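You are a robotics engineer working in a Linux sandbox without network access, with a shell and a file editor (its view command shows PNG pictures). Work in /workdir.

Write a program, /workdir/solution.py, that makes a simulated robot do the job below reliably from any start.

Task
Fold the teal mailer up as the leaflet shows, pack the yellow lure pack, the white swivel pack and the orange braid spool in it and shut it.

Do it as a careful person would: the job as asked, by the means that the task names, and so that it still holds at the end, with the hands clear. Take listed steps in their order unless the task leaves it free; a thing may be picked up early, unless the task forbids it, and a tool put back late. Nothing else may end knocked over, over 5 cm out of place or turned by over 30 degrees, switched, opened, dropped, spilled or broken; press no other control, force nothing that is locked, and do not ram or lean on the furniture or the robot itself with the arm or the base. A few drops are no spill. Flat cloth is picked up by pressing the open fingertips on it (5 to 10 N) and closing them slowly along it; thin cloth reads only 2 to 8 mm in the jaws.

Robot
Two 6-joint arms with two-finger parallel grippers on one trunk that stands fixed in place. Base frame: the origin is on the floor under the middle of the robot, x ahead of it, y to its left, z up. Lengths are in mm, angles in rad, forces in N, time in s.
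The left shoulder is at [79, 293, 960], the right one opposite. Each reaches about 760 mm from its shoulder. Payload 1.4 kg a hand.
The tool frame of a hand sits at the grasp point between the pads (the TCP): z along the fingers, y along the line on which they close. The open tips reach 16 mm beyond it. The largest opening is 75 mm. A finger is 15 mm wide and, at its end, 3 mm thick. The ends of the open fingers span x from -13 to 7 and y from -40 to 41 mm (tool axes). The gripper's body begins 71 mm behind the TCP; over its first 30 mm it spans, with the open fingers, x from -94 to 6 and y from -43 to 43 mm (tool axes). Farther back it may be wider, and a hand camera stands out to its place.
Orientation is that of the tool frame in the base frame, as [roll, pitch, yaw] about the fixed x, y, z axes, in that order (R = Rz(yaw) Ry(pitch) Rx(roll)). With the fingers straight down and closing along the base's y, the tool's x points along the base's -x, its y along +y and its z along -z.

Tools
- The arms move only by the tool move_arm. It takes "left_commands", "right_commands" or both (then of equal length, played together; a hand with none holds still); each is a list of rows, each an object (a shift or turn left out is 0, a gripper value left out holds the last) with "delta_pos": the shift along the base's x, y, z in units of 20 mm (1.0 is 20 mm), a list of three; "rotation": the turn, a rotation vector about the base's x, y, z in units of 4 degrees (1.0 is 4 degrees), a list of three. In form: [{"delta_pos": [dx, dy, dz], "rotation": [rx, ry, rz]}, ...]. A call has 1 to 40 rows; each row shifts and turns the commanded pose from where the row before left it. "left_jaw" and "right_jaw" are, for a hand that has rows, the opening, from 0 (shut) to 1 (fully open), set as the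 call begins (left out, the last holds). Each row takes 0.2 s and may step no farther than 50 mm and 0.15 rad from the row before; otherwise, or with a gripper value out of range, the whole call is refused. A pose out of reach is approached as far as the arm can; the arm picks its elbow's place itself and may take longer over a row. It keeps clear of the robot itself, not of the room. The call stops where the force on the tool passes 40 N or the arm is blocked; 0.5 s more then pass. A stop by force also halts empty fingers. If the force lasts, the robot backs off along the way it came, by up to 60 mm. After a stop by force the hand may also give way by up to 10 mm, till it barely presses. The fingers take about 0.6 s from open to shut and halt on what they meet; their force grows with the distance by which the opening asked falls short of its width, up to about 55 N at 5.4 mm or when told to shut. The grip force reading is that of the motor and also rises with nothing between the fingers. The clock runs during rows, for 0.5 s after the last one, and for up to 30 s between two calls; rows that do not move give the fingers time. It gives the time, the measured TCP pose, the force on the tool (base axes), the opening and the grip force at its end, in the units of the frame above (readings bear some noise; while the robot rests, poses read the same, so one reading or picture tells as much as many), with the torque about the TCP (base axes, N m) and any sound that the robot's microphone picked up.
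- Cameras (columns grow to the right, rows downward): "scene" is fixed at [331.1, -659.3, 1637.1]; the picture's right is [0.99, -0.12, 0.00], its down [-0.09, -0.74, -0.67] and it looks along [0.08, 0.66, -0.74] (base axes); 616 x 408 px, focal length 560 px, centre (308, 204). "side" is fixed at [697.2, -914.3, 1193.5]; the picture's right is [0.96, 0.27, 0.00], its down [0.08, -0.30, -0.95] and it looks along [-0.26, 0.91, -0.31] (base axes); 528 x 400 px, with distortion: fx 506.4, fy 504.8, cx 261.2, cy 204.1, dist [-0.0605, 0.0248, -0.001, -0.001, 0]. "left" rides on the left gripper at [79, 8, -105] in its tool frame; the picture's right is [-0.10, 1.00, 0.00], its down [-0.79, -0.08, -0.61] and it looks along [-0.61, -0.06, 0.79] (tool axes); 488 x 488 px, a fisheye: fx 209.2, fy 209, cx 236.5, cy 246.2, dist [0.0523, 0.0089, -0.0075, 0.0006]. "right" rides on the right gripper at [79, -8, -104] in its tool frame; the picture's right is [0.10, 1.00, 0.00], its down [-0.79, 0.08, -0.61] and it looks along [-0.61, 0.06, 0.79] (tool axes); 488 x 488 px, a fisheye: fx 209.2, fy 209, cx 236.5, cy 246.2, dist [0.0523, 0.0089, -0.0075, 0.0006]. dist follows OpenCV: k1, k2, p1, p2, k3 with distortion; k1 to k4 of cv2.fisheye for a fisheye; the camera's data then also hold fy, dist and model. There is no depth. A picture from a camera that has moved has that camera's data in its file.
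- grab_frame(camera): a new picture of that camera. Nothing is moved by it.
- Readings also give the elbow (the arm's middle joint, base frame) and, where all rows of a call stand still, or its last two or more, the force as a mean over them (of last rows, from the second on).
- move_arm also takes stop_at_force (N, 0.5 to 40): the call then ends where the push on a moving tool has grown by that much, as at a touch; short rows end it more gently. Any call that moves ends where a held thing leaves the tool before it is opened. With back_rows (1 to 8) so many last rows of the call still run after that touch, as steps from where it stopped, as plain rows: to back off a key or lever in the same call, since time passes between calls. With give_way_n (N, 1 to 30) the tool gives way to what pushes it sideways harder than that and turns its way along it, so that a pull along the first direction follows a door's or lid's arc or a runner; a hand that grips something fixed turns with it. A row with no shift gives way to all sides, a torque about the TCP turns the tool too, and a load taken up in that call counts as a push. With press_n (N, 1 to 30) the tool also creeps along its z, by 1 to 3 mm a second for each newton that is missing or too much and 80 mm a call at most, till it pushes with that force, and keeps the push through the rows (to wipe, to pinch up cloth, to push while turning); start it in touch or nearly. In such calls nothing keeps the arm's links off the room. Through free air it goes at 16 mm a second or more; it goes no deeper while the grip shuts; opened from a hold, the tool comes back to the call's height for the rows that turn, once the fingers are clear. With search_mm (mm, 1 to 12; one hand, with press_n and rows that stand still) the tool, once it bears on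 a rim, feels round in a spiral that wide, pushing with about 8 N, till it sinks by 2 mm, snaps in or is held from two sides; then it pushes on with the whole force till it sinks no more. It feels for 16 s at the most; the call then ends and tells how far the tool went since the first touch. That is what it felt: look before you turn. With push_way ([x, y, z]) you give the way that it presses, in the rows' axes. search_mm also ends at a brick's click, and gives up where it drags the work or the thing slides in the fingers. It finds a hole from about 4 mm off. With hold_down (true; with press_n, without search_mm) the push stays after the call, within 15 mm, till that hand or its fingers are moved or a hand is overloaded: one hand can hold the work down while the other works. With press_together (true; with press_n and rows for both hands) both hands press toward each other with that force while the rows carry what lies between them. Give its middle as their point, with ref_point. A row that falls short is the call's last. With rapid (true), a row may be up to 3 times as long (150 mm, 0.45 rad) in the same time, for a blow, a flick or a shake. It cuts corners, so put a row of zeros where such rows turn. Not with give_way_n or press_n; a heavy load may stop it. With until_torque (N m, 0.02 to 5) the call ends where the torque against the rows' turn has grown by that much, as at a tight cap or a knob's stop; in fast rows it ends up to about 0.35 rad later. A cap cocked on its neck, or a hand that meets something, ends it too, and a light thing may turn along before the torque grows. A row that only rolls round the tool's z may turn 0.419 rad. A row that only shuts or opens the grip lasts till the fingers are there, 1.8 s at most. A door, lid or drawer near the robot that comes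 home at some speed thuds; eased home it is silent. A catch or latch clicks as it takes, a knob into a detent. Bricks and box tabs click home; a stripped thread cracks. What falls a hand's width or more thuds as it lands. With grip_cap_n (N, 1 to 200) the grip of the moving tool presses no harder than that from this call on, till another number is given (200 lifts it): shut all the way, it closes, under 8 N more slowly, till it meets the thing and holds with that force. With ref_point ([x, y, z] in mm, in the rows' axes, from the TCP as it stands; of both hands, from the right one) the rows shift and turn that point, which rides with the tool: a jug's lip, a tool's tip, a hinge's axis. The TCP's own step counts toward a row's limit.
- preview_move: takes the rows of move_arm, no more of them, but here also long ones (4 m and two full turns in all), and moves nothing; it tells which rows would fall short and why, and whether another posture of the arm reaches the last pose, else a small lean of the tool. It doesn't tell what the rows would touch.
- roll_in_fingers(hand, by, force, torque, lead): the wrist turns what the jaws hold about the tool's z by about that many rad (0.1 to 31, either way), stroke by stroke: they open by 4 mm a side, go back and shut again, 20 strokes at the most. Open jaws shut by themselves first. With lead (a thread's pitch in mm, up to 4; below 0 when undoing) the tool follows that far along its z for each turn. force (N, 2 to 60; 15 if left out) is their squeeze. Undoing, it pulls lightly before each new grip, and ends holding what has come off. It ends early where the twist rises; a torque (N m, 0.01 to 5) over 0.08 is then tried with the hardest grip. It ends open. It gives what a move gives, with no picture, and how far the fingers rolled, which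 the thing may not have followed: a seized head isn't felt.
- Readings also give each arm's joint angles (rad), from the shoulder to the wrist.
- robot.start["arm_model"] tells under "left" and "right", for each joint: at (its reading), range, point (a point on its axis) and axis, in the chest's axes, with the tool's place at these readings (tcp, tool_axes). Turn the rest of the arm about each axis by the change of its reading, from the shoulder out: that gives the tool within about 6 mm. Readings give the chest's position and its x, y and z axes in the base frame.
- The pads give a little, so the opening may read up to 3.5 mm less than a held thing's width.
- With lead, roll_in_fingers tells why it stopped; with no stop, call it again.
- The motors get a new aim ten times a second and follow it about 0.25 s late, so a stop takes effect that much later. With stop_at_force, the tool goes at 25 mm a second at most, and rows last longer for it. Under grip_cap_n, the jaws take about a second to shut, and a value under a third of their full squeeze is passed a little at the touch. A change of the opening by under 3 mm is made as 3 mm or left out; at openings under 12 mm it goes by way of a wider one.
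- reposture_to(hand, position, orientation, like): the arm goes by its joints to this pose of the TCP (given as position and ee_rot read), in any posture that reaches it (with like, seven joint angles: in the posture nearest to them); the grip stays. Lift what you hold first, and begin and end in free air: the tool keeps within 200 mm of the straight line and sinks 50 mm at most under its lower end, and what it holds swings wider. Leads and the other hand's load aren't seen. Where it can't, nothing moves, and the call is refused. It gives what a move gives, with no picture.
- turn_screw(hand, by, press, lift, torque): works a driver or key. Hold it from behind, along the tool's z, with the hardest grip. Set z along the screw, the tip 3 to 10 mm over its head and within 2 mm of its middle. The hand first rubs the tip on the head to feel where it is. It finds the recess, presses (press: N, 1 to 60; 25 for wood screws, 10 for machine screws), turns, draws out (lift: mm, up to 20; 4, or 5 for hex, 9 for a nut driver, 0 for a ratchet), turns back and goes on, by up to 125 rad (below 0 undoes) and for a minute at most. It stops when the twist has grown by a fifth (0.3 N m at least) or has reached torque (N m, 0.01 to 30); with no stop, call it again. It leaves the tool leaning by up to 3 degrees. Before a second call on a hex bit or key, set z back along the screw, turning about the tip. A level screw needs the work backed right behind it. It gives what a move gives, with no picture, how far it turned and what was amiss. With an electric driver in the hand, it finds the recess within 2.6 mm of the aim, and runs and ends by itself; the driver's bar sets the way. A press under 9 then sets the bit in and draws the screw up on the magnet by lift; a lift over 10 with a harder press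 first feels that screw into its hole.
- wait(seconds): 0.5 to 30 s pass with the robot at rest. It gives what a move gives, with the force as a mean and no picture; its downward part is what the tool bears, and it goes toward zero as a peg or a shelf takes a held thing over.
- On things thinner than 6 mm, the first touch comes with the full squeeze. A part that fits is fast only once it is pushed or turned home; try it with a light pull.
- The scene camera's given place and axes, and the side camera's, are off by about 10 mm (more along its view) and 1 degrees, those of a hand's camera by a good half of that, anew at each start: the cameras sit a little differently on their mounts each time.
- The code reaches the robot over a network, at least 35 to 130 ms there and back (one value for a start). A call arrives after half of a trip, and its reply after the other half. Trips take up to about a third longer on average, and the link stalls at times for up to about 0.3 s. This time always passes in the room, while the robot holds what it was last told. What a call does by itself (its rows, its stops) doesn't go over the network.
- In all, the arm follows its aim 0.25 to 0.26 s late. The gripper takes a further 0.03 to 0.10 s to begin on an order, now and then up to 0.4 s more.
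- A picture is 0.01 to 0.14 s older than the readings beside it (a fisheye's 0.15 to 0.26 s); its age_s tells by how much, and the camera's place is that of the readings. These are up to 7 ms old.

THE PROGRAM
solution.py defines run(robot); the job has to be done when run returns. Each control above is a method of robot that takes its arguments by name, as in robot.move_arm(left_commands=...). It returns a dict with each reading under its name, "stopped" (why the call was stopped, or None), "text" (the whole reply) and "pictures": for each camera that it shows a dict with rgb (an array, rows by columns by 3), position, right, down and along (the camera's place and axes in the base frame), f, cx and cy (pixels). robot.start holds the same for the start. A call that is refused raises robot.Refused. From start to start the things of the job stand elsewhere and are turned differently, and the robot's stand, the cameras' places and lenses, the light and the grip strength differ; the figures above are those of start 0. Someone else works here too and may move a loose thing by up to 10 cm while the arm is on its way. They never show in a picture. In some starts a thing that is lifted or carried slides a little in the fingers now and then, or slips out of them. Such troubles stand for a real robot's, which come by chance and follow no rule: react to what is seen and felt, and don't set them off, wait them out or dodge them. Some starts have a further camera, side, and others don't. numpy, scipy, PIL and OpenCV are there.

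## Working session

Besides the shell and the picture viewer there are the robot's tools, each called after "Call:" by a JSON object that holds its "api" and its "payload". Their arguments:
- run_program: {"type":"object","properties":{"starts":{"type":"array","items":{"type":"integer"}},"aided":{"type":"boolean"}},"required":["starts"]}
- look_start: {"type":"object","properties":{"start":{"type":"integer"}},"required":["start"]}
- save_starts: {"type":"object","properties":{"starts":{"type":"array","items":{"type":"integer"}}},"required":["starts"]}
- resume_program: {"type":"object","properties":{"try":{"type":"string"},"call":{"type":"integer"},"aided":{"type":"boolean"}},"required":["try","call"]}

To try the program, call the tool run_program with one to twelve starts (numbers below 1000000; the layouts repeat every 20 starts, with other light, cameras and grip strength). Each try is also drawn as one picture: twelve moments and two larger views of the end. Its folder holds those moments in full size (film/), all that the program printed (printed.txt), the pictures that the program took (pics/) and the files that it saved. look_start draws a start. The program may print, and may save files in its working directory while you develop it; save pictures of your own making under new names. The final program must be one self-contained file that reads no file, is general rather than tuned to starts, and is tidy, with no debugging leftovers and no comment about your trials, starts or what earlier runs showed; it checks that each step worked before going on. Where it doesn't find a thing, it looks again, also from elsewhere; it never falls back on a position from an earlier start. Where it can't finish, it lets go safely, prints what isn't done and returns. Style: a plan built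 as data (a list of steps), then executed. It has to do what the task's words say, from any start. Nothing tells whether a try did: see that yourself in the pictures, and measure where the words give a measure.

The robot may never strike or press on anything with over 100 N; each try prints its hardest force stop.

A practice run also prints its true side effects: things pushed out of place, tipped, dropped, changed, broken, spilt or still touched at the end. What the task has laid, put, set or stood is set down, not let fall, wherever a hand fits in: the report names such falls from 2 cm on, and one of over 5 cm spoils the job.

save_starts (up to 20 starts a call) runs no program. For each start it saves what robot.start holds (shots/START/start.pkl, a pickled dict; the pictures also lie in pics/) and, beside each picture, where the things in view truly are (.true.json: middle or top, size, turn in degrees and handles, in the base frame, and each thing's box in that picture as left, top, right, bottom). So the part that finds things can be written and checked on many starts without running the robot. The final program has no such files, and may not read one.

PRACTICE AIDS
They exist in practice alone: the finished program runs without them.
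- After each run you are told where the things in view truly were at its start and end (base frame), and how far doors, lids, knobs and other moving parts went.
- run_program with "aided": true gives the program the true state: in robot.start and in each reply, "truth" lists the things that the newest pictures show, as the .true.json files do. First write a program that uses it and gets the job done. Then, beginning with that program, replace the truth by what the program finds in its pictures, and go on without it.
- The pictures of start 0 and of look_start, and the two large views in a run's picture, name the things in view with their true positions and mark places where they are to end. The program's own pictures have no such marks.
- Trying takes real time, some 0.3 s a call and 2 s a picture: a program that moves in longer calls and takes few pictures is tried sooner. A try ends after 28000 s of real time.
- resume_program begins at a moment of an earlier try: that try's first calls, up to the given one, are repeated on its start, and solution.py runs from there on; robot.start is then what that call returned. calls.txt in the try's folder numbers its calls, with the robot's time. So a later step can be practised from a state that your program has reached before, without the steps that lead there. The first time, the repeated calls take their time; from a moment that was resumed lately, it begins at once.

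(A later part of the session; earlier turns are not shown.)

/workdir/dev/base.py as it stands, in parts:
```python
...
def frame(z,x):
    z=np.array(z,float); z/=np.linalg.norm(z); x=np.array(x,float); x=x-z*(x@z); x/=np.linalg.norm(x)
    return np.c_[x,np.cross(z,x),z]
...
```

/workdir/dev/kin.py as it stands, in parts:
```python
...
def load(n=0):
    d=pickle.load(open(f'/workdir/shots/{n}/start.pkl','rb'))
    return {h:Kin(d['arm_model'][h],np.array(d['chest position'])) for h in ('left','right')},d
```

Call:
{"api": "run_program", "payload": {"starts": [8,3]}}

```text
start 8: the program ran to its end; ended at 145 s after 120 calls; force stops 0; side effects: none; picture: runs/004_start8/film.png
truly, at the start (base frame, mm): teal mailer middle [347.0, 160.0, 741.0], turned -90.0 degrees; yellow lure pack middle [494.0, -191.0, 762.0], turned -89.0 degrees; teal mailer inside top [351.0, 160.0, 743.0], turned -90.0 degrees; white swivel pack middle [354.0, -203.0, 761.0], turned -89.0 degrees; orange braid spool middle [426.0, -172.0, 761.0], turned -89.0 degrees; teal mailer right inner wall middle [348.0, -27.0, 741.0], turned to 0.0 degrees (shut 90.0, open 0.0); teal mailer front wall middle [264.0, 160.0, 741.0], turned to 0.0 degrees (shut 90.0, open 0.0); teal mailer right wall top middle [348.0, 5.0, 741.0], turned to 0.0 degrees (shut 90.0, open 0.0); order board middle [426.0, -192.0, 746.0], turned -89.0 degrees; teal mailer right front ear middle [266.0, 46.0, 741.0], turned to -0.0 degrees (shut 90.0, open 0.0); teal mailer right outer wall middle [348.0, 37.0, 741.0], turned to -0.0 degrees (shut 90.0, open 0.0); teal mailer back wall middle [430.0, 160.0, 741.0], turned to -0.0 degrees (shut 90.0, open 0.0); teal mailer left front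 ear middle [265.0, 273.0, 741.0], turned to -0.0 degrees (shut 90.0, open 0.0); teal mailer left outer wall middle [347.0, 282.0, 741.0], turned to -0.0 degrees (shut 90.0, open 0.0); teal mailer right back ear middle [429.0, 47.0, 741.0], turned to 0.0 degrees (shut 90.0, open 0.0); teal mailer left wall top middle [346.0, 315.0, 741.0], turned to 0.0 degrees (shut 90.0, open 0.0)
truly, at the end (base frame, mm): teal mailer middle [347.0, 160.0, 741.0], turned -90.0 degrees; yellow lure pack middle [494.0, -191.0, 762.0], turned -89.0 degrees; teal mailer inside top [351.0, 160.0, 743.0], turned -90.0 degrees; white swivel pack middle [354.0, -203.0, 761.0], turned -89.0 degrees; orange braid spool middle [426.0, -172.0, 761.0], turned -89.0 degrees; teal mailer left front ear middle [265.0, 273.0, 741.0], turned to -0.0 degrees (shut 90.0, open 0.0); teal mailer left inner wall middle [346.0, 347.0, 741.0], turned to 0.0 degrees (shut 90.0, open 0.0); teal mailer left wall top middle [346.0, 315.0, 741.0], turned to 0.0 degrees (shut 90.0, open 0.0); teal mailer left outer wall middle [347.0, 282.0, 741.0], turned to -0.0 degrees (shut 90.0, open 0.0); teal mailer left back ear middle [428.0, 274.0, 741.0], turned to 0.0 degrees (shut 90.0, open 0.0); teal mailer front wall middle [264.0, 160.0, 741.0], turned to 0.0 degrees (shut 90.0, open 0.0); order board middle [426.0, -192.0, 746.0], turned -89.0 degrees; teal mailer back wall middle [430.0, 160.0, 741.0], turned to -0.0 degrees (shut 90.0, open 0.0); teal mailer left lid wing middle [512.0, 264.0, 741.0], turned to 0.0 degrees (shut 90.0, open 0.0); teal mailer right front ear middle [266.0, 46.0, 741.0], turned to -0.0 degrees (shut 90.0, open 0.0); teal mailer lid middle [512.0, 161.0, 741.0], turned to -0.0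 degrees (shut 90.0, open 0.0)
truly, parts that move: teal mailer right inner wall turns from 90 (shut) to 0 (open) degrees: 0 at the start, 0 to 0 on the way, 0 at the end; teal mailer front wall turns from 90 (shut) to 0 (open) degrees: 0 at the start, 0 to 0 on the way, 0 at the end; teal mailer right wall top turns from 90 (shut) to 0 (open) degrees: 0 at the start, 0 to 0 on the way, 0 at the end; teal mailer right front ear turns from 90 (shut) to 0 (open) degrees: -0 at the start, -0 to -0 on the way, -0 at the end; teal mailer right outer wall turns from 90 (shut) to 0 (open) degrees: -0 at the start, -0 to -0 on the way, -0 at the end; teal mailer back wall turns from 90 (shut) to 0 (open) degrees: -0 at the start, -0 to -0 on the way, -0 at the end; teal mailer left front ear turns from 90 (shut) to 0 (open) degrees: -0 at the start, -0 to -0 on the way, -0 at the end; teal mailer left outer wall turns from 90 (shut) to 0 (open) degrees: -0 at the start, -0 to -0 on the way, -0 at the end

start 3: the program ran to its end; ended at 149 s after 120 calls; force stops 0; side effects: none; picture: runs/004_start3/film.png
truly, at the start (base frame, mm): teal mailer middle [395.0, 191.0, 741.0], turned -107.0 degrees; yellow lure pack middle [460.0, -189.0, 762.0], turned -89.0 degrees; teal mailer inside top [399.0, 189.0, 743.0], turned -107.0 degrees; white swivel pack middle [320.0, -201.0, 761.0], turned -89.0 degrees; orange braid spool middle [391.0, -170.0, 761.0], turned -89.0 degrees; order board middle [392.0, -190.0, 746.0], turned -89.0 degrees; teal mailer front wall middle [316.0, 215.0, 741.0], turned to 0.0 degrees (shut 90.0, open 0.0); teal mailer right front ear middle [284.0, 106.0, 741.0], turned to -0.0 degrees (shut 90.0, open 0.0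); teal mailer right outer wall middle [360.0, 73.0, 741.0], turned to -0.0 degrees (shut 90.0, open 0.0); teal mailer left front ear middle [351.0, 323.0, 741.0], turned to -0.0 degrees (shut 90.0, open 0.0); teal mailer back wall middle [475.0, 166.0, 741.0], turned to -0.0 degrees (shut 90.0, open 0.0); teal mailer left outer wall middle [431.0, 308.0, 741.0], turned to -0.0 degrees (shut 90.0, open 0.0); teal mailer right wall top middle [350.0, 42.0, 741.0], turned to 0.0 degrees (shut 90.0, open 0.0); teal mailer right back ear middle [440.0, 58.0, 741.0], turned to 0.0 degrees (shut 90.0, open 0.0); teal mailer left wall top middle [441.0, 339.0, 741.0], turned to 0.0 degrees (shut 90.0, open 0.0); teal mailer left back ear middle [507.0, 275.0, 741.0], turned to 0.0 degrees (shut 90.0, open 0.0)
truly, at the end (base frame, mm): teal mailer middle [395.0, 191.0, 741.0], turned -107.0 degrees; yellow lure pack middle [460.0, -189.0, 762.0], turned -89.0 degrees; teal mailer inside top [399.0, 189.0, 743.0], turned -107.0 degrees; white swivel pack middle [320.0, -201.0, 761.0], turned -89.0 degrees; orange braid spool middle [391.0, -170.0, 761.0], turned -89.0 degrees; teal mailer left front ear middle [351.0, 323.0, 741.0], turned to -0.0 degrees (shut 90.0, open 0.0); teal mailer front wall middle [316.0, 215.0, 741.0], turned to 0.0 degrees (shut 90.0, open 0.0); teal mailer left outer wall middle [431.0, 308.0, 741.0], turned to -0.0 degrees (shut 90.0, open 0.0); teal mailer left wall top middle [441.0, 339.0, 741.0], turned to 0.0 degrees (shut 90.0, open 0.0); teal mailer left inner wall middle [450.0, 369.0, 741.0], turned to 0.0 degrees (shut 90.0, open 0.0); order board middle [392.0, -190.0, 746.0], turned -89.0 degrees; teal mailer right front ear middle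 [284.0, 106.0, 741.0], turned to -0.0 degrees (shut 90.0, open 0.0); teal mailer left back ear middle [507.0, 275.0, 741.0], turned to 0.0 degrees (shut 90.0, open 0.0); teal mailer back wall middle [475.0, 166.0, 741.0], turned to -0.0 degrees (shut 90.0, open 0.0); teal mailer right outer wall middle [360.0, 73.0, 741.0], turned to -0.0 degrees (shut 90.0, open 0.0); teal mailer right wall top middle [350.0, 42.0, 741.0], turned to 0.0 degrees (shut 90.0, open 0.0)
truly, parts that move: teal mailer front wall turns from 90 (shut) to 0 (open) degrees: 0 at the start, 0 to 0 on the way, 0 at the end; teal mailer right front ear turns from 90 (shut) to 0 (open) degrees: -0 at the start, -0 to -0 on the way, -0 at the end; teal mailer right outer wall turns from 90 (shut) to 0 (open) degrees: -0 at the start, -0 to -0 on the way, -0 at the end; teal mailer left front ear turns from 90 (shut) to 0 (open) degrees: -0 at the start, -0 to -0 on the way, -0 at the end; teal mailer back wall turns from 90 (shut) to 0 (open) degrees: -0 at the start, -0 to -0 on the way, -0 at the end; teal mailer left outer wall turns from 90 (shut) to 0 (open) degrees: -0 at the start, -0 to -0 on the way, -0 at the end; teal mailer right wall top turns from 90 (shut) to 0 (open) degrees: 0 at the start, 0 to 0 on the way, 0 at the end; teal mailer right back ear turns from 90 (shut) to 0 (open) degrees: 0 at the start, 0 to 0 on the way, 0 at the end
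```

```bash
cd /workdir; cat > tmp/an5.py <<'E'
import sys; sys.path.insert(0,'dev')
from base import *
np.set_printoptions(precision=0,suppress=True,linewidth=200)
log=pickle.load(open('runs/004_start8/log.pkl','rb'))
h='left'
q0=log[0]['qc'][h]
for l in log[:40]:
    print(l['n'],((l['qc'][h]-q0)*1e3),((l['qc'][h]-l['q'][h])*1e3))
for run in ('004_start8','004_start3'):
  log=pickle.load(open(f'runs/{run}/log.pkl','rb'))
  for h in ('left','right'):
    for b in (0,40,80):
      E=np.array([l['qc'][h]-l['q'][h] for l in log[b:b+40]])*1e3
      up=E[[5,6,23,24]].mean(0); dn=E[14:19].mean(0)
      print(run,h,b,'half',(up-dn)/2,'bias',(up+dn)/2)
E
python3 tmp/an5.py
```

```text
14 [0. 0. 0. 0. 0. 0.] [ -3.  13.   9. -15.   9. -10.]
1 [  5. -10.  10.  10.  10.  10.] [ 1.  3.  9.  2. 15.  2.]
1 [ 10. -20.  20.  20.  20.  20.] [ 2. -5. 12. 10. 15.  9.]
1 [ 15. -30.  30.  30.  30.  30.] [  5. -15.  12.  11.  11.  12.]
1 [ 20. -40.  40.  40.  40.  40.] [  5. -23.  11.  11.  12.  15.]
1 [ 25. -50.  50.  50.  50.  50.] [  3. -19.  12.   9.  14.  14.]
1 [ 30. -60.  60.  60.  60.  60.] [  5. -21.  12.  12.  11.  14.]
1 [ 25. -50.  50.  50.  50.  50.] [ 0. -9. -0.  3.  1.  4.]
1 [ 20. -40.  40.  40.  40.  40.] [ -2.  -1. -10.  -5.  -7.  -6.]
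1 [ 15. -30.  30.  30.  30.  30.] [ -5.   9. -13. -10. -15. -15.]
1 [ 10. -20.  20.  20.  20.  20.] [ -5.  16. -19.  -6. -13. -14.]
1 [  5. -10.  10.  10.  10.  10.] [ -6.  15. -17.  -7. -14. -14.]
1 [0. 0. 0. 0. 0. 0.] [ -8.  15. -13.  -8. -14. -15.]
1 [ -5.  10. -10. -10. -10. -10.] [ -8.  16. -18.  -8. -15. -16.]
1 [-10.  20. -20. -20. -20. -20.] [ -6.  14. -11. -13. -15. -16.]
1 [-15.  30. -30. -30. -30. -30.] [ -5.  13. -14. -12. -14. -17.]
1 [-20.  40. -40. -40. -40. -40.] [ -7.  13. -11. -15. -15. -11.]
1 [-25.  50. -50. -50. -50. -50.] [ -5.  16. -14.  -9. -11. -11.]
1 [-30.  60. -60. -60. -60. -60.] [ -3.  14. -14. -11. -11. -12.]
1 [-25.  50. -50. -50. -50. -50.] [-1.  4. -4. -1. -1. -2.]
1 [-20.  40. -40. -40. -40. -40.] [ 2. -4.  6.  8.  7.  8.]
1 [-15.  30. -30. -30. -30. -30.] [  2. -14.  11.  11.   9.  11.]
1 [-10.  20. -20. -20. -20. -20.] [  3. -19.   5.  14.  12.  10.]
1 [ -5.  10. -10. -10. -10. -10.] [  6. -21.  12.  10.  16.  12.]
1 [0. 0. 0. 0. 0. 0.] [  6. -18.   9.  13.  14.  13.]
10 [0. 0. 0. 0. 0. 0.] [  6. -17.   8.  11.  12.  13.]
10 [0. 0. 0. 0. 0. 0.] [  4. -17.   8.  11.  12.  13.]
10 [0. 0. 0. 0. 0. 0.] [  4. -17.   6.  11.  12.  13.]
6 [  1.  54. -43.  54. -23.  -9.] [  5.  15. -16.  13.  -7.   2.]
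2 [ 35. -24.  -6. -44. -12. -36.] [  6. -17.  14. -12.   2.  -8.]
6 [ 27.   5. -27. -41.  56.   2.] [ 2.  9. -9. -4. 18. 13.]
6 [ -5. -53.  17.  42.  11. -29.] [ -6. -21.  13.   9. -13. -11.]
6 [ 22.  34. -37.  36. -37. -50.] [  4.  20. -22.   5. -16. -11.]
6 [ 26.  40. -26. -34.  17.  37.] [  5.  14.  -8. -11.  13.  17.]
2 [-57.  21.  50.  39.  46.  19.] [ 0. -4.  4. 12. 15. -0.]
2 [-15. -22.  23. -39. -12. -59.] [  5. -19. -13. -12. -15. -16.]
6 [ 18.  -8.  44.  16.  37. -19.] [ 8. -5.  8. 10. 15. 11.]
2 [ 32.  24. -45. -15.  -9.  20.] [  5.  20. -16.  -4. -15.  14.]
2 [-16. -47. -36. -26. -22. -22.] [ -5. -15.  -7. -10. -18. -14.]
6 [ 23.   0. -51.  -1. -34. -44.] [  5.  11. -12.   7. -14. -12.]
004_start8 left 0 half [  5. -17.  12.  12.  13.  13.] bias [ 0. -3. -1. -1.  0.  0.]
004_start8 left 40 half [  6. -25.  12.  11.  15.  14.] bias [-1. -3. -5. -1. -1.  1.]
004_start8 left 80 half [  6. -14.  14.  10.  15.  14.] bias [-0. -3. -3.  1. -1.  2.]
004_start8 right 0 half [  7. -19.  12.  12.  14.  13.] bias [-1. -3. -1. -1. -1. -2.]
004_start8 right 40 half [  6. -24.   8.  14.  13.  12.] bias [ 1. -3. -0. -2. -0. -0.]
004_start8 right 80 half [  7. -15.  12.  13.  13.  14.] bias [ 2. -5. -1. -1. -1.  1.]
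004_start3 left 0 half [  8. -19.  11.  10.  10.  13.] bias [ 1. -4.  1. -3. -1.  0.]
004_start3 left 40 half [  7. -26.  12.   8.  10.  14.] bias [-0. -5. -1. -0. -2.  1.]
004_start3 left 80 half [  7. -11.  10.   8.  11.  14.] bias [-1. -0. -3.  1. -1.  0.]
004_start3 right 0 half [  6. -18.  13.   9.  13.  14.] bias [ 0. -2. -1. -2.  0. -2.]
004_start3 right 40 half [  5. -24.   9.  13.  11.  12.] bias [ 0. -6.  2. -4. -1. -3.]
004_start3 right 80 half [  8. -12.  11.  10.  14.  14.] bias [ 3. -3. -2. -1. -0.  1.]
```

```bash
cd /workdir; cat > tmp/tips.py <<'E'
import sys; sys.path.insert(0,'dev')
from base import *
m,log=pickle.load(open(f'runs/003_start3/log.pkl','rb'))
ims=[]
for h in ('left','right'):
  for w in (75,0):
    S=np.array([l['pic']['rgb'] for l in log if l['h']==h and abs(l['r'][h+'_gripper_width']-w)<3])
    im=np.median(S,0); im=(255*(im/255)**.6).astype(np.uint8)
    ims.append(cv2.resize(im[195:385,75:425],None,fx=2.4,fy=2.4,interpolation=cv2.INTER_CUBIC))
Image.fromarray(np.vstack([np.hstack(ims[:2]),np.hstack(ims[2:])])).save('tmp/a.png')
print([l['r']['left_gripper_width'] for l in log[:8]])
E
python3 tmp/tips.py
```

```text
[75.0, 38.1, 0.0, 75.0, 75.0, 37.8, 0.0, 75.0]
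```

View /workdir/tmp/a.png

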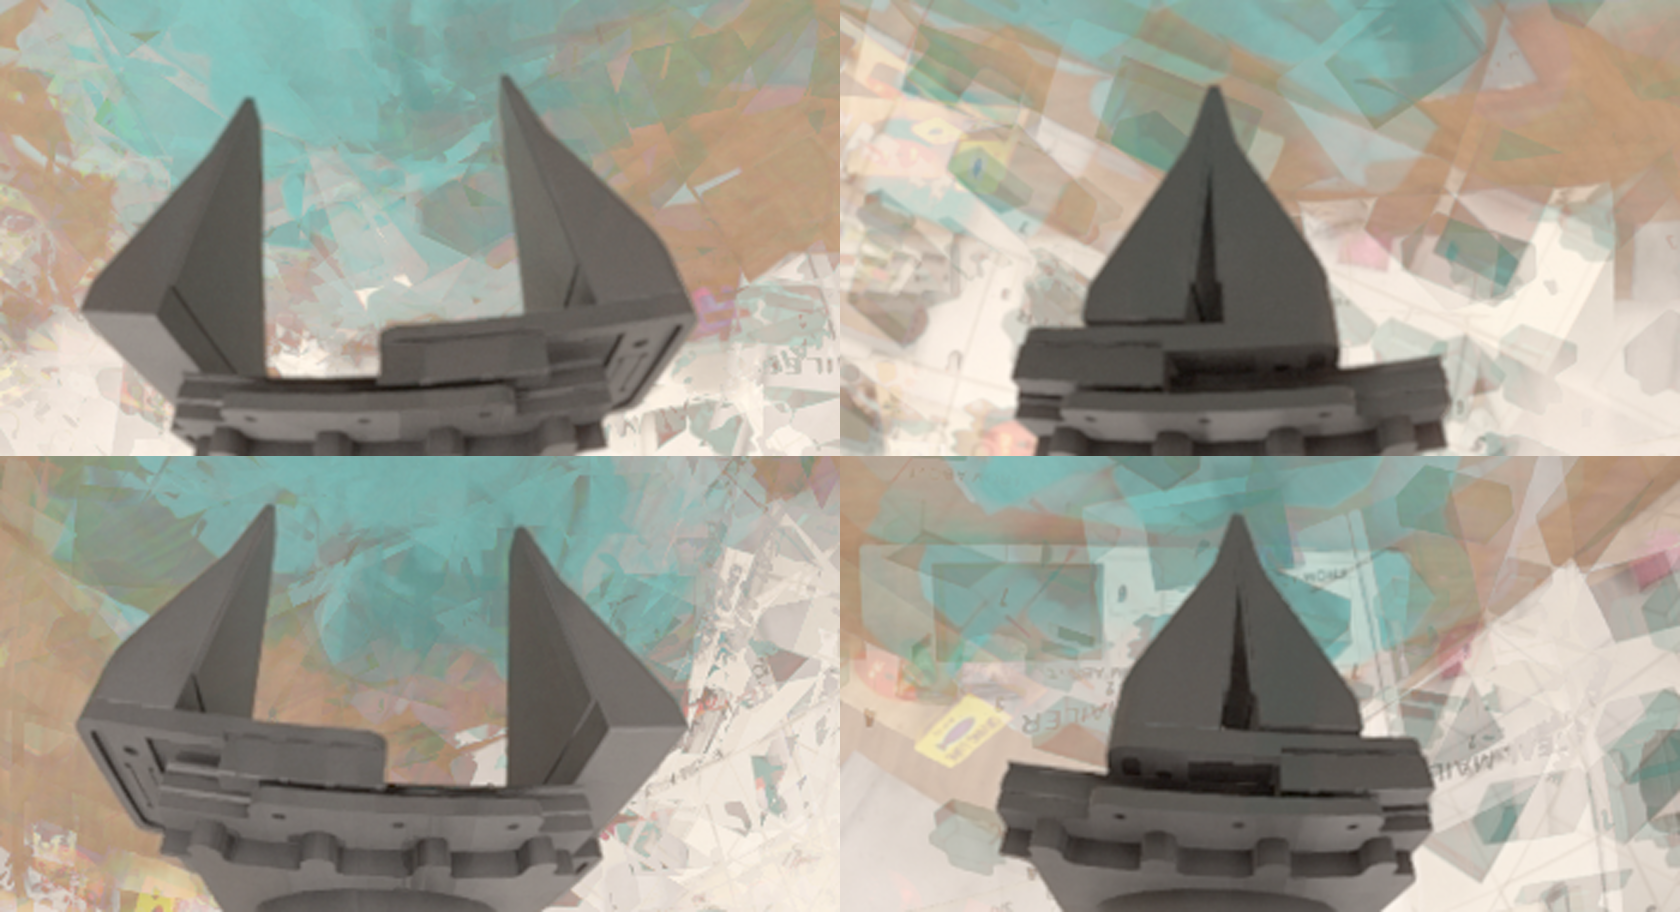

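```bash
cd /workdir; mkdir -p src; cat > src/a_geom.py <<'E'
import cv2
import numpy as np
from scipy.ndimage import map_coordinates
from scipy.optimize import least_squares
from scipy.spatial.transform import Rotation

HANDS = ("left", "right")
X, Y, Z = np.eye(3)


class Trouble(Exception):
    """A step that did not work and cannot be mended."""


# ---------------------------------------------------------------- geometry

def unit(v):
    v = np.asarray(v, float)
    return v / np.linalg.norm(v)


def skew(v):
    return np.array([[0, -v[2], v[1]], [v[2], 0, -v[0]], [-v[1], v[0], 0]], float)


def rotation(vector):
    angle = np.linalg.norm(vector)
    if angle < 1e-12:
        return np.eye(3)
    k = skew(vector) / angle
    return np.eye(3) + np.sin(angle) * k + (1 - np.cos(angle)) * k @ k


def turn(axis, degrees):
    return rotation(np.asarray(axis, float) * np.radians(degrees))


def rotvec(matrix):
    return Rotation.from_matrix(matrix).as_rotvec()


def pose(axes=None, place=(0, 0, 0)):
    t = np.eye(4)
    if axes is not None:
        t[:3, :3] = axes
    t[:3, 3] = place
    return t


def small_pose(six):
    return pose(rotation(six[3:]), six[:3])


def inverse(t):
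    return pose(t[:3, :3].T, -t[:3, :3].T @ t[:3, 3])


def apply(t, points):
    return np.asarray(points, float) @ t[:3, :3].T + t[:3, 3]


def about(point, axes):
    """The motion that turns by these axes about a point."""
    point = np.asarray(point, float)
    return pose(axes, point - axes @ point)


def gap(a, b):
    """Shift and turn from pose a to pose b, in the base's axes."""
    return np.r_[b[:3, 3] - a[:3, 3], rotvec(b[:3, :3] @ a[:3, :3].T)]


def between(a, b, share):
    step = gap(a, b) * share
    return pose(rotation(step[3:]) @ a[:3, :3], a[:3, 3] + step[:3])


def aim(along, camera_side):
    """Tool axes with the fingers along one way and the camera toward another."""
    z = unit(along)
    x = unit(np.asarray(camera_side, float) - z * np.dot(camera_side, z))
    return np.c_[x, np.cross(z, x), z]


def heading(degrees):
    return turn(Z, degrees)[:, 0]


def yaw_of(t):
    return np.degrees(np.arctan2(t[1, 0], t[0, 0]))


def wrap(degrees):
    return (degrees + 180) % 360 - 180


# ---------------------------------------------------------------- pictures

class View:
    """A picture with its lens and the place that it was taken from."""

    def __init__(self, name, data):
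        self.name = name
        self.rgb = np.asarray(data["rgb"])
        self.focal = np.array([data["f"], data.get("fy", data["f"])])
        self.centre = np.array([data["cx"], data["cy"]]) - 0.5
        self.model = data.get("model")
        self.dist = np.asarray(data.get("dist", np.zeros(5)), float)
        u, _, v = np.linalg.svd(np.c_[data["right"], data["down"], data["along"]])
        self.given = pose(u @ v, data["position"])
        self.pose = self.given
        self.hands = {}
        colour = self.rgb.astype(np.float32)
        red, green, blue = cv2.split(colour)
        self.tealness = (green + blue - 2 * red) / (red + green + blue + 30)
        self.teal_level = green + blue - red

    def pixels(self, points):
        """Pixels of points given in the camera's own frame."""
        x, y, z = np.moveaxis(np.asarray(points, float), -1, 0)
        k = self.dist
        if self.model == "fisheye":
            r = np.hypot(x, y) + 1e-9
            t = np.minimum(np.arctan2(r, z), 1.75)
            s = t * (1 + t**2 * (k[0] + t**2 * (k[1] + t**2 * (k[2] + t**2 * k[3])))) / r
            x, y = x * s, y * s
        else:
            z = np.maximum(z, 1e-3)
            x, y = x / z, y / z
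            r2 = np.minimum(x * x + y * y, 1.5)
            g = 1 + r2 * (k[0] + r2 * (k[1] + r2 * k[4]))
            x, y = (x * g + 2 * k[2] * x * y + k[3] * (r2 + 2 * x * x),
                    y * g + k[2] * (r2 + 2 * y * y) + 2 * k[3] * x * y)
        return np.stack([x, y], -1) * self.focal + self.centre

    def project(self, points, camera=None):
        return self.pixels(apply(inverse(self.pose if camera is None else camera), points))

    def inside(self, px, margin=3):
        h, w = self.rgb.shape[:2]
        ok = (px >= margin).all(-1) & (px[..., 0] < w - 1 - margin) & (px[..., 1] < h - 1 - margin)
        if self.model == "fisheye":
            ok &= np.linalg.norm(px - self.centre, axis=-1) < 1.16 * self.focal[0] - margin
        return ok

    def from_above(self, image, low, high, height, cell):
        """The image laid onto a level plane, and where that plane is in view."""
        xs, ys = (np.arange(a, b, cell) for a, b in zip(low, high))
        grid = np.dstack([*np.meshgrid(xs, ys), np.full((len(ys), len(xs)), height)])
        px = self.project(grid).astype(np.float32)
        return cv2.remap(image, px[..., 0], px[..., 1], cv2.INTER_LINEAR), self.inside(px)


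def sample(image, px):
    return map_coordinates(image, [px[..., 1], px[..., 0]], order=1, mode="nearest")
E
cat > src/b_arm.py <<'E'
from a_geom import *
# ---------------------------------------------------------------- arms

JOINTS = [0, 1, 3, 4, 5, 6]
TIP = np.array([0.0, 0.0, 16.0])        # middle of the fingers' end, tool frame
OPENING = 75.0
STIFFNESS = np.array([80, 80, 80, 10, 10, 10.0])        # N m / rad
FRICTION = np.array([6, 2, 12, 11, 13, 13.5]) * 1e-3    # rad that a joint trails its aim
FRICTION_PER_LOAD = np.array([0, 2.0, 0, 0, 0, 0]) * 1e-3
SAG = np.array([0, 0.9, 1.8, 5.5, 0, 0]) * 1e-3         # rad / N m, beyond the motors
SLACK = np.array([2.5, 1.5, 0.7, 0.7, 1, 1.5]) * 1e-3   # rad of play, beyond the motors
LINK_MASSES = (1.5, 1.0, 0.45, 0.4, 0.7)


class Arm:
    """Kinematics of one arm: as its motors read, and as it truly stands."""

    def __init__(self, name, start):
        model = start["arm_model"][name]
        chest = np.array(start["chest position"])
        self.name = name
        self.home = np.array(model["at"])[JOINTS]
        self.limits = np.array(model["range"])[JOINTS]
        self.points = np.array(model["point"])[JOINTS] + chest
        self.axes = np.array([unit(model["axis"][j]) for j in JOINTS])
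        self.skews = [skew(a) for a in self.axes]
        u, _, v = np.linalg.svd(np.array(model["tool_axes"]).T)
        self.tool = pose(u @ v, model["tcp"] + chest)
        self.lens = inverse(self.tool) @ View(name, start["pictures"][name]).given
        self.offsets = np.zeros(6)
        self.mount = np.zeros(6)
        self.read(start)
        self.wanted = self.q.copy()
        self.lean = np.zeros(6)
        self.trim = np.zeros(6)
        self.commanded = self.chain(self.home)[0]

    def read(self, reply):
        self.q = np.array(reply[self.name + "_joint angles"])[JOINTS]
        self.width = reply[self.name + "_gripper_width"]
        self.force = np.array(reply[self.name + "_ft_force"])
        read = Rotation.from_euler("xyz", reply[self.name + "_ee_rot"]).as_matrix()
        self.reading = pose(read, reply[self.name + "_position"])

    def chain(self, q):
        """The tool's pose and the joints' points and axes at these angles."""
        r, t = np.eye(3), np.zeros(3)
        points, axes = np.empty((6, 3)), np.empty((6, 3))
        for j, (k, angle) in enumerate(zip(self.skews, q - self.home)):
            points[j], axes[j] = r @ self.points[j] + t, r @ self.axes[j]
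            r = r @ (np.eye(3) + np.sin(angle) * k + (1 - np.cos(angle)) * k @ k)
            t = points[j] - r @ self.points[j]
        return pose(r, t) @ self.tool, points, axes

    def load(self, q):
        """Torque of the arm's own weight on each joint."""
        tool, p, axes = self.chain(q)
        centres = [(p[1] + p[2]) / 2, (p[2] + p[3]) / 2, (p[3] + p[4]) / 2, p[5],
                   apply(tool, [-44, 0, -95])]
        torque, moment, mass = np.zeros(6), np.zeros(3), 0.0
        for j in range(5, 0, -1):
            moment = moment + LINK_MASSES[j - 1] * centres[j - 1]
            mass += LINK_MASSES[j - 1]
            lever = (moment - mass * p[j]) * 9.81e-3
            torque[j] = axes[j, 1] * lever[0] - axes[j, 0] * lever[1]
        return torque

    def true_angles(self, q, lean=0.0):
        return q + self.offsets + SAG * self.load(q) - SLACK * lean

    def tip(self, q=None):
        """True pose of the fingers' end."""
        angles = self.true_angles(self.q, self.lean) if q is None else self.true_angles(q)
        return self.chain(angles)[0] @ pose(place=TIP)

    def camera(self, tip):
        return tip @ pose(place=-TIP) @ self.lens @ small_pose(self.mount)

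    def jacobian(self, q):
        tool, points, axes = self.chain(q)
        tip = tool @ pose(place=TIP)
        return tip, np.vstack([np.cross(axes, tip[:3, 3] - points).T, axes.T])

    def solve(self, target, seed=None, margin=0.05):
        """Motor angles that truly put the fingers' end at the target, or None."""
        scale = np.array([200, 200, 200, 1, 1, 1.0])
        low, high = (self.limits + self.offsets[:, None] + [margin, -margin]).T
        low[2] = max(low[2], 0.4)
        q = (self.wanted if seed is None else seed) + self.offsets
        for _ in range(40):
            tip, jac = self.jacobian(q)
            error, jac = gap(tip, target) / scale, jac / scale[:, None]
            if np.abs(error).max() < 2e-4:
                return q - self.offsets - SAG * self.load(q)
            step = jac.T @ np.linalg.solve(jac @ jac.T + 1e-4 * np.eye(6), error)
            q, before = np.clip(q + step * min(1, 0.5 / np.abs(step).max()), low, high), q
            if np.abs(q - before).max() < 1e-5:
                break
        return None

    def seed(self, target):
        """A plain elbow-up posture toward the target."""
        dx, dy = target[:2, 3] - self.points[0, :2]
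        bearing = np.arctan2(dy, dx) * self.axes[0, 2]
        return np.array([bearing, 0.7, 1.4, 0.9, 1.57, 0.0])

    def reach(self, target, margin=0.05):
        for seed in (self.seed(target), self.wanted):
            q = self.solve(target, seed, margin)
            if q is not None:
                return q
        return None

    def order(self, q, push):
        """The pose to command so that the joints come to q and the tip pushes so."""
        self.lean = np.clip(self.lean + (q - self.wanted) / 1.5e-3, -1, 1)
        self.wanted = q
        drag = FRICTION + FRICTION_PER_LOAD * np.abs(self.load(q))
        spring = self.jacobian(q)[1][:3].T @ push / 1e3 / STIFFNESS
        aim_at = q + drag * self.lean + self.trim + spring
        return self.chain(np.clip(aim_at, *(self.limits + [0.01, -0.01]).T))[0]


class Rig:
    """Both arms and the cameras, in terms of where the fingers' ends truly are."""

    def __init__(self, robot):
        self.robot = robot
        self.arms = {h: Arm(h, robot.start) for h in HANDS}
        self.push = {h: np.zeros(3) for h in HANDS}
        self.fixed = {name: np.eye(4) for name in robot.start["pictures"] if name not in HANDS}

    def update(self, reply):
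        for arm in self.arms.values():
            arm.read(reply)

    def look(self, name):
        view = View(name, self.robot.grab_frame(camera=name)["pictures"][name])
        view.hands = {h: (arm.tip(), arm.width) for h, arm in self.arms.items()}
        if name in HANDS:
            arm = self.arms[name]
            view.pose = arm.camera(arm.tip())
            view.joints = arm.q.copy(), arm.lean.copy()
        else:
            view.pose = self.fixed[name] @ view.given
        return view

    def play(self, paths, jaws=None, **options):
        """Send one row for each joint waypoint; False if the call ended early."""
        count = max(len(p) for p in paths.values())
        steps = {h: [] for h in paths}
        for i in range(count):
            goals = {h: self.arms[h].order(p[min(i, len(p) - 1)], self.push[h])
                     for h, p in paths.items()}
            gaps = {h: gap(self.arms[h].commanded, goals[h]) for h in paths}
            parts = max(int(max(np.linalg.norm(g[:3]) / 48, np.linalg.norm(g[3:]) / 0.145)) + 1
                        for g in gaps.values())
            for h in paths:
                steps[h] += [gaps[h] / parts] * parts
                self.arms[h].commanded = goals[h]
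        total = len(next(iter(steps.values())))
        for first in range(0, total, 40):
            call = dict(options)
            for h in paths:
                call[h + "_commands"] = [
                    {"delta_pos": (s[:3] / 20).tolist(), "rotation": (s[3:] / np.radians(4)).tolist()}
                    for s in steps[h][first:first + 40]]
            for h, width in (jaws or {}).items():
                call[h + "_jaw"] = float(np.clip(width / OPENING, 0, 1))
            reply = self.robot.move_arm(**call)
            self.update(reply)
            if reply["stopped"] or "out of reach" in reply["text"]:
                self.resync(paths, reply)
                return False
        return True

    def resync(self, hands, reply):
        print("The arm was stopped:", reply["stopped"] or [x for x in reply["text"].split("\n") if "out of reach" in x])
        for h in hands:
            arm = self.arms[h]
            arm.commanded, arm.wanted = arm.reading, arm.q.copy()
            arm.lean, self.push[h] = np.zeros(6), np.zeros(3)

    def line(self, hand, targets, step=8.0, swing=0.06):
        """Joint waypoints along straight lines through the targets."""
        arm = self.arms[hand]
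        q, path = arm.wanted, []
        here = arm.tip(q)
        for target in targets:
            g = gap(here, target)
            count = int(max(np.linalg.norm(g[:3]) / step, np.linalg.norm(g[3:]) / swing)) + 1
            for i in range(1, count + 1):
                q = arm.solve(between(here, target, i / count), q, 0.02)
                if q is None:
                    raise Trouble(f"the {hand} hand cannot reach {target[:3, 3].round()}")
                path.append(q)
            here = target
        return path

    def slide(self, hand, *targets, step=8.0, swing=0.06, jaw=None, **options):
        jaws = None if jaw is None else {hand: jaw}
        return self.play({hand: self.line(hand, targets, step, swing)}, jaws, **options)

    def swing(self, hand, q, step=35.0):
        """Joint waypoints on a straight line in joint space."""
        arm = self.arms[hand]
        far = np.linalg.norm(gap(arm.tip(arm.wanted), arm.tip(q))[:3])
        count = int(max(far / step, np.linalg.norm(q - arm.wanted) / 0.12)) + 2
        return list(np.linspace(arm.wanted, q, count + 1)[1:])

    def travel(self, goals, jaws=None):
        """Move through free air, by the joints."""
        paths = {}
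        for h, goal in goals.items():
            q = self.arms[h].reach(goal)
            if q is None:
                raise Trouble(f"the {h} hand cannot reach {goal[:3, 3].round()}")
            paths[h] = self.swing(h, q)
        return self.play(paths, jaws)

    def hold(self, *hands, rows=1, jaws=None, **options):
        return self.play({h: [self.arms[h].wanted] * rows for h in hands}, jaws, **options)

    def miss(self, hand):
        """How far the fingers' end is from where it is wanted."""
        arm = self.arms[hand]
        return gap(arm.tip(arm.wanted), arm.tip(arm.q))[:3]

    def settle(self, hand, within=0.8, tries=5):
        """In free air, nudge the joints until they stand where they are wanted."""
        arm = self.arms[hand]
        for _ in range(tries):
            error = arm.wanted - arm.q
            if np.linalg.norm(self.miss(hand)) < within and np.abs(error).max() < 0.01:
                break
            lever = np.linalg.norm(arm.jacobian(arm.q)[1][:3], axis=0)
            off = np.abs(error) * lever > within / 2
            behind = off & (error * arm.lean > 0.5 * np.abs(error))
            arm.trim = np.clip(arm.trim + np.where(behind, error, 0), -0.012, 0.012)
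            past = off & ~behind
            arm.trim = np.where(past, 0.5 * arm.trim, arm.trim)
            arm.lean = np.where(past, 0.85 * np.sign(error), arm.lean)
            self.hold(hand)
        return self.miss(hand)
E
cat > src/c_blank.py <<'E'
from b_arm import *
# ---------------------------------------------------------------- the mailer
# Mailer frame: origin in the middle of the floor panel, at the card's mid-plane;
# u toward the lid, v to the left, z up. Outlines are those of the flat blank.

CARD = 2.9
FRONT, SIDE, WALL = 54.0, 93.2, 58.0
EAR, WING, LID = 89.8, 82.0, 104.0


def mirrored(half):
    return half + [(u, -v) for u, v in half[::-1]]


def make_panels():
    """name: (parent, point on the crease, crease axis, outline)"""
    top, lid_end = FRONT + WALL, FRONT + WALL + LID
    panels = {
        "floor": (None, None, None, mirrored([(-FRONT, SIDE), (FRONT, SIDE)])),
        "front": ("floor", (-FRONT, 0), Y, mirrored(
            [(-102, 0.1), (-105, 7.5), (-top, 10.5), (-top, EAR), (-FRONT, EAR)])),
        "back": ("floor", (FRONT, 0), -Y, mirrored([(FRONT, EAR), (top, EAR)])),
        "lid": ("back", (top, 0), -Y, mirrored([(top, WING), (lid_end, WING)])),
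        "tuck": ("lid", (lid_end, 0), -Y, mirrored(
            [(lid_end, 77), (252, 77), (263, 72), (267.5, 61)])),
    }
    ear = [(57, EAR), (57.5, 137), (60, 140), (94.5, 140), (108, 116), (109.5, EAR)]
    sides = {
        "front ear": ("front", EAR, [(-u, v) for u, v in ear]),
        "back ear": ("back", EAR, ear),
        "outer": ("floor", SIDE, [(-55.3, SIDE), (-55.3, 151.3), (55.3, 151.3), (55.3, SIDE)]),
        "rim": ("outer", 151.3, [(-51, 151.3), (-50.8, 158), (50.8, 158), (51, 151.3)]),
        "inner": ("rim", 158, [(-50.8, 158), (-48.7, 214.5), (48.7, 214.5), (50.8, 158)]),
        "wing": ("lid", WING, [(114, WING), (115, 90), (119, 99), (126, 108), (134, 116),
                               (145, 123.5), (158, 130.7), (192, 130.7), (208.7, WING)]),
    }
    for side, sign in (("left", 1), ("right", -1)):
        for name, (parent, v, outline) in sides.items():
            parent = f"{side} {parent}" if parent in sides else parent
            panels[f"{side} {name}"] = (parent, (0, sign * v), sign * X,
                                        [(a, sign * b) for a, b in outline])
    return panels


PANELS = make_panels()
SLOTS = [[(a * 17, b * 84.5), (a * 40, b * 84.5), (a * 40, b * 89.3), (a * 17, b * 89.3)]
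         for a in (1, -1) for b in (1, -1)]


def blank_mask(cell, size, yaw=0.0):
    """The flat blank as a square image about its origin."""
    mask = np.zeros((size, size), np.uint8)
    for *_, outline in PANELS.values():
        corners = np.array(outline) @ turn(Z, yaw)[:2, :2].T / cell + size // 2
        cv2.fillPoly(mask, [np.round(corners * 16).astype(np.int32)], 1, shift=4)
    return mask


def blank_edges():
    """Points along the flat blank's outline and their outward normals."""
    mask = blank_mask(0.5, 1200)
    points, normals = [], []
    for *_, outline in PANELS.values():
        corners = np.array(outline, float)
        for a, b in zip(corners, np.roll(corners, -1, 0)):
            length = np.linalg.norm(b - a)
            along = (b - a) / length
            for p in a + np.arange(3, length - 2, 4)[:, None] * along:
                for n in (along[::-1] * [1, -1], along[::-1] * [-1, 1]):
                    col, row = np.round((p + np.arange(2, 10)[:, None] * n) / 0.5 + 600).astype(int).T
                    on_tab = abs(p[1]) > 210 and 17 < abs(p[0]) < 41
                    if not mask[row, col].any() and not on_tab:
                        points.append([*p, CARD / 2])
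                        normals.append([*n, 0])
    return np.array(points), np.array(normals)


BLANK_POINTS, BLANK_NORMALS = blank_edges()
TABLE = 740.0                           # nominal height of the table top
TABLE_AREA = (100, -350), (800, 600)


def find_blank(view):
    """Rough pose of the flat blank and the share of it that was seen."""
    cell, size = 5.0, 113
    low, high = np.subtract(TABLE_AREA[0], 280), np.add(TABLE_AREA[1], 280)
    teal, seen = view.from_above(view.tealness, low, high, TABLE + CARD, cell)
    votes = np.where(teal > 0.22, 1.0, np.where(teal < -0.12, -1.0, 0.0)).astype(np.float32) * seen
    best = (0.0, None)
    for yaw in range(-180, 180, 4):
        mask = blank_mask(cell, size, yaw)
        kernel = 2.0 * mask - cv2.dilate(mask, np.ones((7, 7), np.uint8))
        scores = cv2.matchTemplate(votes, kernel.astype(np.float32), cv2.TM_CCORR)
        _, score, _, at = cv2.minMaxLoc(scores)
        if score / mask.sum() > best[0]:
            place = low + (np.array(at) + size // 2) * cell
            best = score / mask.sum(), pose(turn(Z, yaw), [*place, TABLE + CARD / 2])
    return best[1], best[0]


def edge_normals(view, camera, points, outward):
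    """Pixels of outline points, and the outline's outward direction there."""
    px = view.project(points, camera)
    along = view.project(points + np.cross(Z, outward), camera) - px
    normal = along[:, ::-1] * [1, -1] / (np.linalg.norm(along, axis=1, keepdims=True) + 1e-9)
    sign = np.sign(((view.project(points + outward, camera) - px) * normal).sum(1))
    return px, normal * sign[:, None]


def fit_blank(view, camera, reaches=(24, 12, 6, 3, 2)):
    """The camera's pose in the flat blank's frame, from the outline; None if it is not found."""
    for reach in reaches:
        px, normal = edge_normals(view, camera, BLANK_POINTS, BLANK_NORMALS)
        shifts = np.arange(-reach, reach + 0.01, 0.25 if reach < 5 else 1.0)
        line = px[:, None] + normal[:, None] * shifts[:, None]
        out = normal[:, None]
        rise = sample(view.teal_level, line - out) - sample(view.teal_level, line + out)
        rise *= (sample(view.tealness, line - 2 * out) > 0.15) & view.inside(line)
        rise *= sample(view.tealness, line + 2.5 * out) < -0.08
        ok = rise.max(1) > 25
        if ok.sum() < 90:
            return None
        peak = np.maximum(rise[ok] - 0.7 * rise[ok].max(1, keepdims=True), 0)
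        peak *= np.abs(shifts - shifts[rise[ok].argmax(1)][:, None]) < 2
        found = px[ok] + normal[ok] * ((peak * shifts).sum(1) / peak.sum(1))[:, None]

        def misses(x):
            moved = view.project(BLANK_POINTS[ok], camera @ small_pose(x))
            return ((moved - found) * normal[ok]).sum(1)

        fit = least_squares(misses, np.zeros(6), loss="cauchy", f_scale=max(0.4, reach / 6),
                            x_scale=[1, 1, 1, 0.01, 0.01, 0.01])
        camera = camera @ small_pose(fit.x)
    good = np.abs(fit.fun) < 0.8
    return camera if good.sum() > 90 and good.mean() > 0.75 else None


def finger_tips(views):
    """Pixels of the two open fingertips, from pictures with changing backgrounds."""
    stack = np.array([v.rgb for v in views], np.float32)
    colour = stack.max(-1) - stack.min(-1)
    ground = np.sort(colour + 0.5 * stack.mean(-1), axis=0)[len(views) // 2:].mean(0)
    tips = []
    for guess in views[0].project(apply(views[0].hands[views[0].name][0], TIP_MARKS)):
        x0, y0 = np.round(guess).astype(int) - [22, 22]
        patch = cv2.resize(ground[y0:y0 + 56, x0:x0 + 45], None, fx=4, fy=4, interpolation=cv2.INTER_CUBIC)
        dark = patch < (np.percentile(patch, 3) + np.percentile(patch, 60)) / 2
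        count, labels, stats, _ = cv2.connectedComponentsWithStats(dark.astype(np.uint8))
        rows, cols = np.nonzero(labels == 1 + stats[1:, cv2.CC_STAT_AREA].argmax())
        end = rows < rows.min() + 12
        tips.append((np.array([cols[end].mean(), rows[end].mean()]) - 1.5) / 4 + [x0, y0])
    return np.array(tips)


TIP_MARKS = np.array([[5.0, -38.5, -1.0], [5.0, 38.5, -1.0]])
E
cat > tmp/t1.py <<'E'
import sys,pickle,json,time; sys.path.insert(0,'src')
from c_blank import *
np.set_printoptions(precision=2,suppress=True,linewidth=200)
print(len(BLANK_POINTS))
for s in range(20):
    d=pickle.load(open(f'shots/{s}/start.pkl','rb'))
    m=[t for t in json.load(open(f'shots/{s}/pics/000_left.true.json'))['things'] if t['name']=='teal mailer'][0]
    o=f"{s} {m['centre'][:2]} {m['yaw']+90}"
    for c in ('left','scene','side'):
        v=View(c,d['pictures'][c]); t=time.time(); B,sc=find_blank(v); cam=fit_blank(v,inverse(B)@v.pose)
        o+=f" | {c} {B[:2,3]-m['centre'][:2]} {yaw_of(B)-m['yaw']-90:.0f} {sc:.2f} {cam is not None}"
    print(o, round(time.time()-t,2))
E
python3 tmp/t1.py
```

```text
334
0 [350.0, 191.0] -4.0 | left [15. -6.] 0 1.04 True | scene [5. 4.] 0 1.13 True | side [0. 4.] 0 1.09 True 0.13
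1 [378.0, 196.0] 25.0 | left [-3.  9.] -1 0.92 True | scene [-3. -1.] -1 1.12 True | side [ 12. -31.] -1 1.10 True 0.13
2 [328.0, 175.0] 7.0 | left [-8. 25.] 1 0.98 True | scene [ 2. 15.] 1 1.11 True | side [7. 0.] 1 1.10 True 0.12
3 [395.0, 191.0] -17.0 | left [ 10. -16.] 5 1.06 True | scene [ 0. -1.] 1 0.91 True | side [5. 9.] 1 1.12 True 0.12
4 [342.0, 175.0] -4.0 | left [ 3. -5.] 0 1.02 True | scene [-12. -10.] 0 1.13 True | side [ 3. 10.] 0 1.10 True 0.13
5 [382.0, 134.0] 13.0 | left [-17.  11.] -1 0.99 True | scene [23. -9.] -1 0.87 True | side [-2. -9.] -1 1.13 True 0.13
6 [366.0, 112.0] 6.0 | left [-1.  8.] -2 1.07 True | scene [ 4. -2.] 2 1.13 True | side [-6. 28.] -2 1.09 True 0.13
7 [384.0, 162.0] 11.0 | left [  1. -17.] 1 1.02 True | scene [26. 18.] 1 0.69 True | side [-14.  -2.] 1 1.13 True 0.13
8 [347.0, 160.0] 0.0 | left [-7.  5.] 0 1.07 True | scene [-17.  15.] 0 1.14 True | side [  3. -10.] 0 1.11 True 0.12
9 [339.0, 125.0] -3.0 | left [ -9. -20.] 7 1.04 True | scene [-14. -20.] -1 1.12 True | side [  1. -10.] -1 1.06 True 0.13
10 [323.0, 122.0] -15.0 | left [-3. -7.] -1 0.89 True | scene [ 17. -32.] 3 1.05 True | side [7. 3.] -1 1.10 True 0.12
11 [358.0, 124.0] 25.0 | left [ 2. -4.] -5 0.87 True | scene [-8.  6.] -1 1.14 True | side [ 2. 16.] -1 1.13 True 0.12
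12 [377.0, 129.0] -20.0 | left [ -2. -24.] 4 1.04 True | scene [-2. 31.] 0 1.12 True | side [-2. -4.] 0 1.08 True 0.12
13 [367.0, 193.0] -22.0 | left [  8. -23.] 2 1.04 True | scene [ 8. 17.] -2 1.08 True | side [ 8. -3.] -2 1.14 True 0.13
14 [366.0, 185.0] 2.0 | left [-1.  5.] -2 1.05 True | scene [-26.  40.] 2 1.00 True | side [-6.  0.] 2 1.07 True 0.13
15 [356.0, 147.0] -37.0 | left [ 9. -7.] -3 1.08 True | scene [ 9. -7.] -3 1.12 True | side [-6. 33.] 1 1.02 True 0.13
16 [415.0, 196.0] 12.0 | left [-15. -41.] 4 0.87 True | scene [-5. -6.] 0 1.11 True | side [-5. -1.] 0 1.14 True 0.13
17 [400.0, 106.0] -38.0 | left [-10. -16.] -2 0.87 True | scene [-10.  34.] 2 1.12 True | side [ 0. -1.] -2 1.11 True 0.13
18 [381.0, 178.0] -7.0 | left [ -1. -18.] 3 1.03 True | scene [-26.  17.] -1 1.00 True | side [4. 7.] -1 1.08 True 0.13
19 [370.0, 129.0] -10.0 | left [  5. -14.] 2 1.02 True | scene [-5. 16.] -2 1.13 True | side [15. 11.] 2 1.11 True 0.12
```

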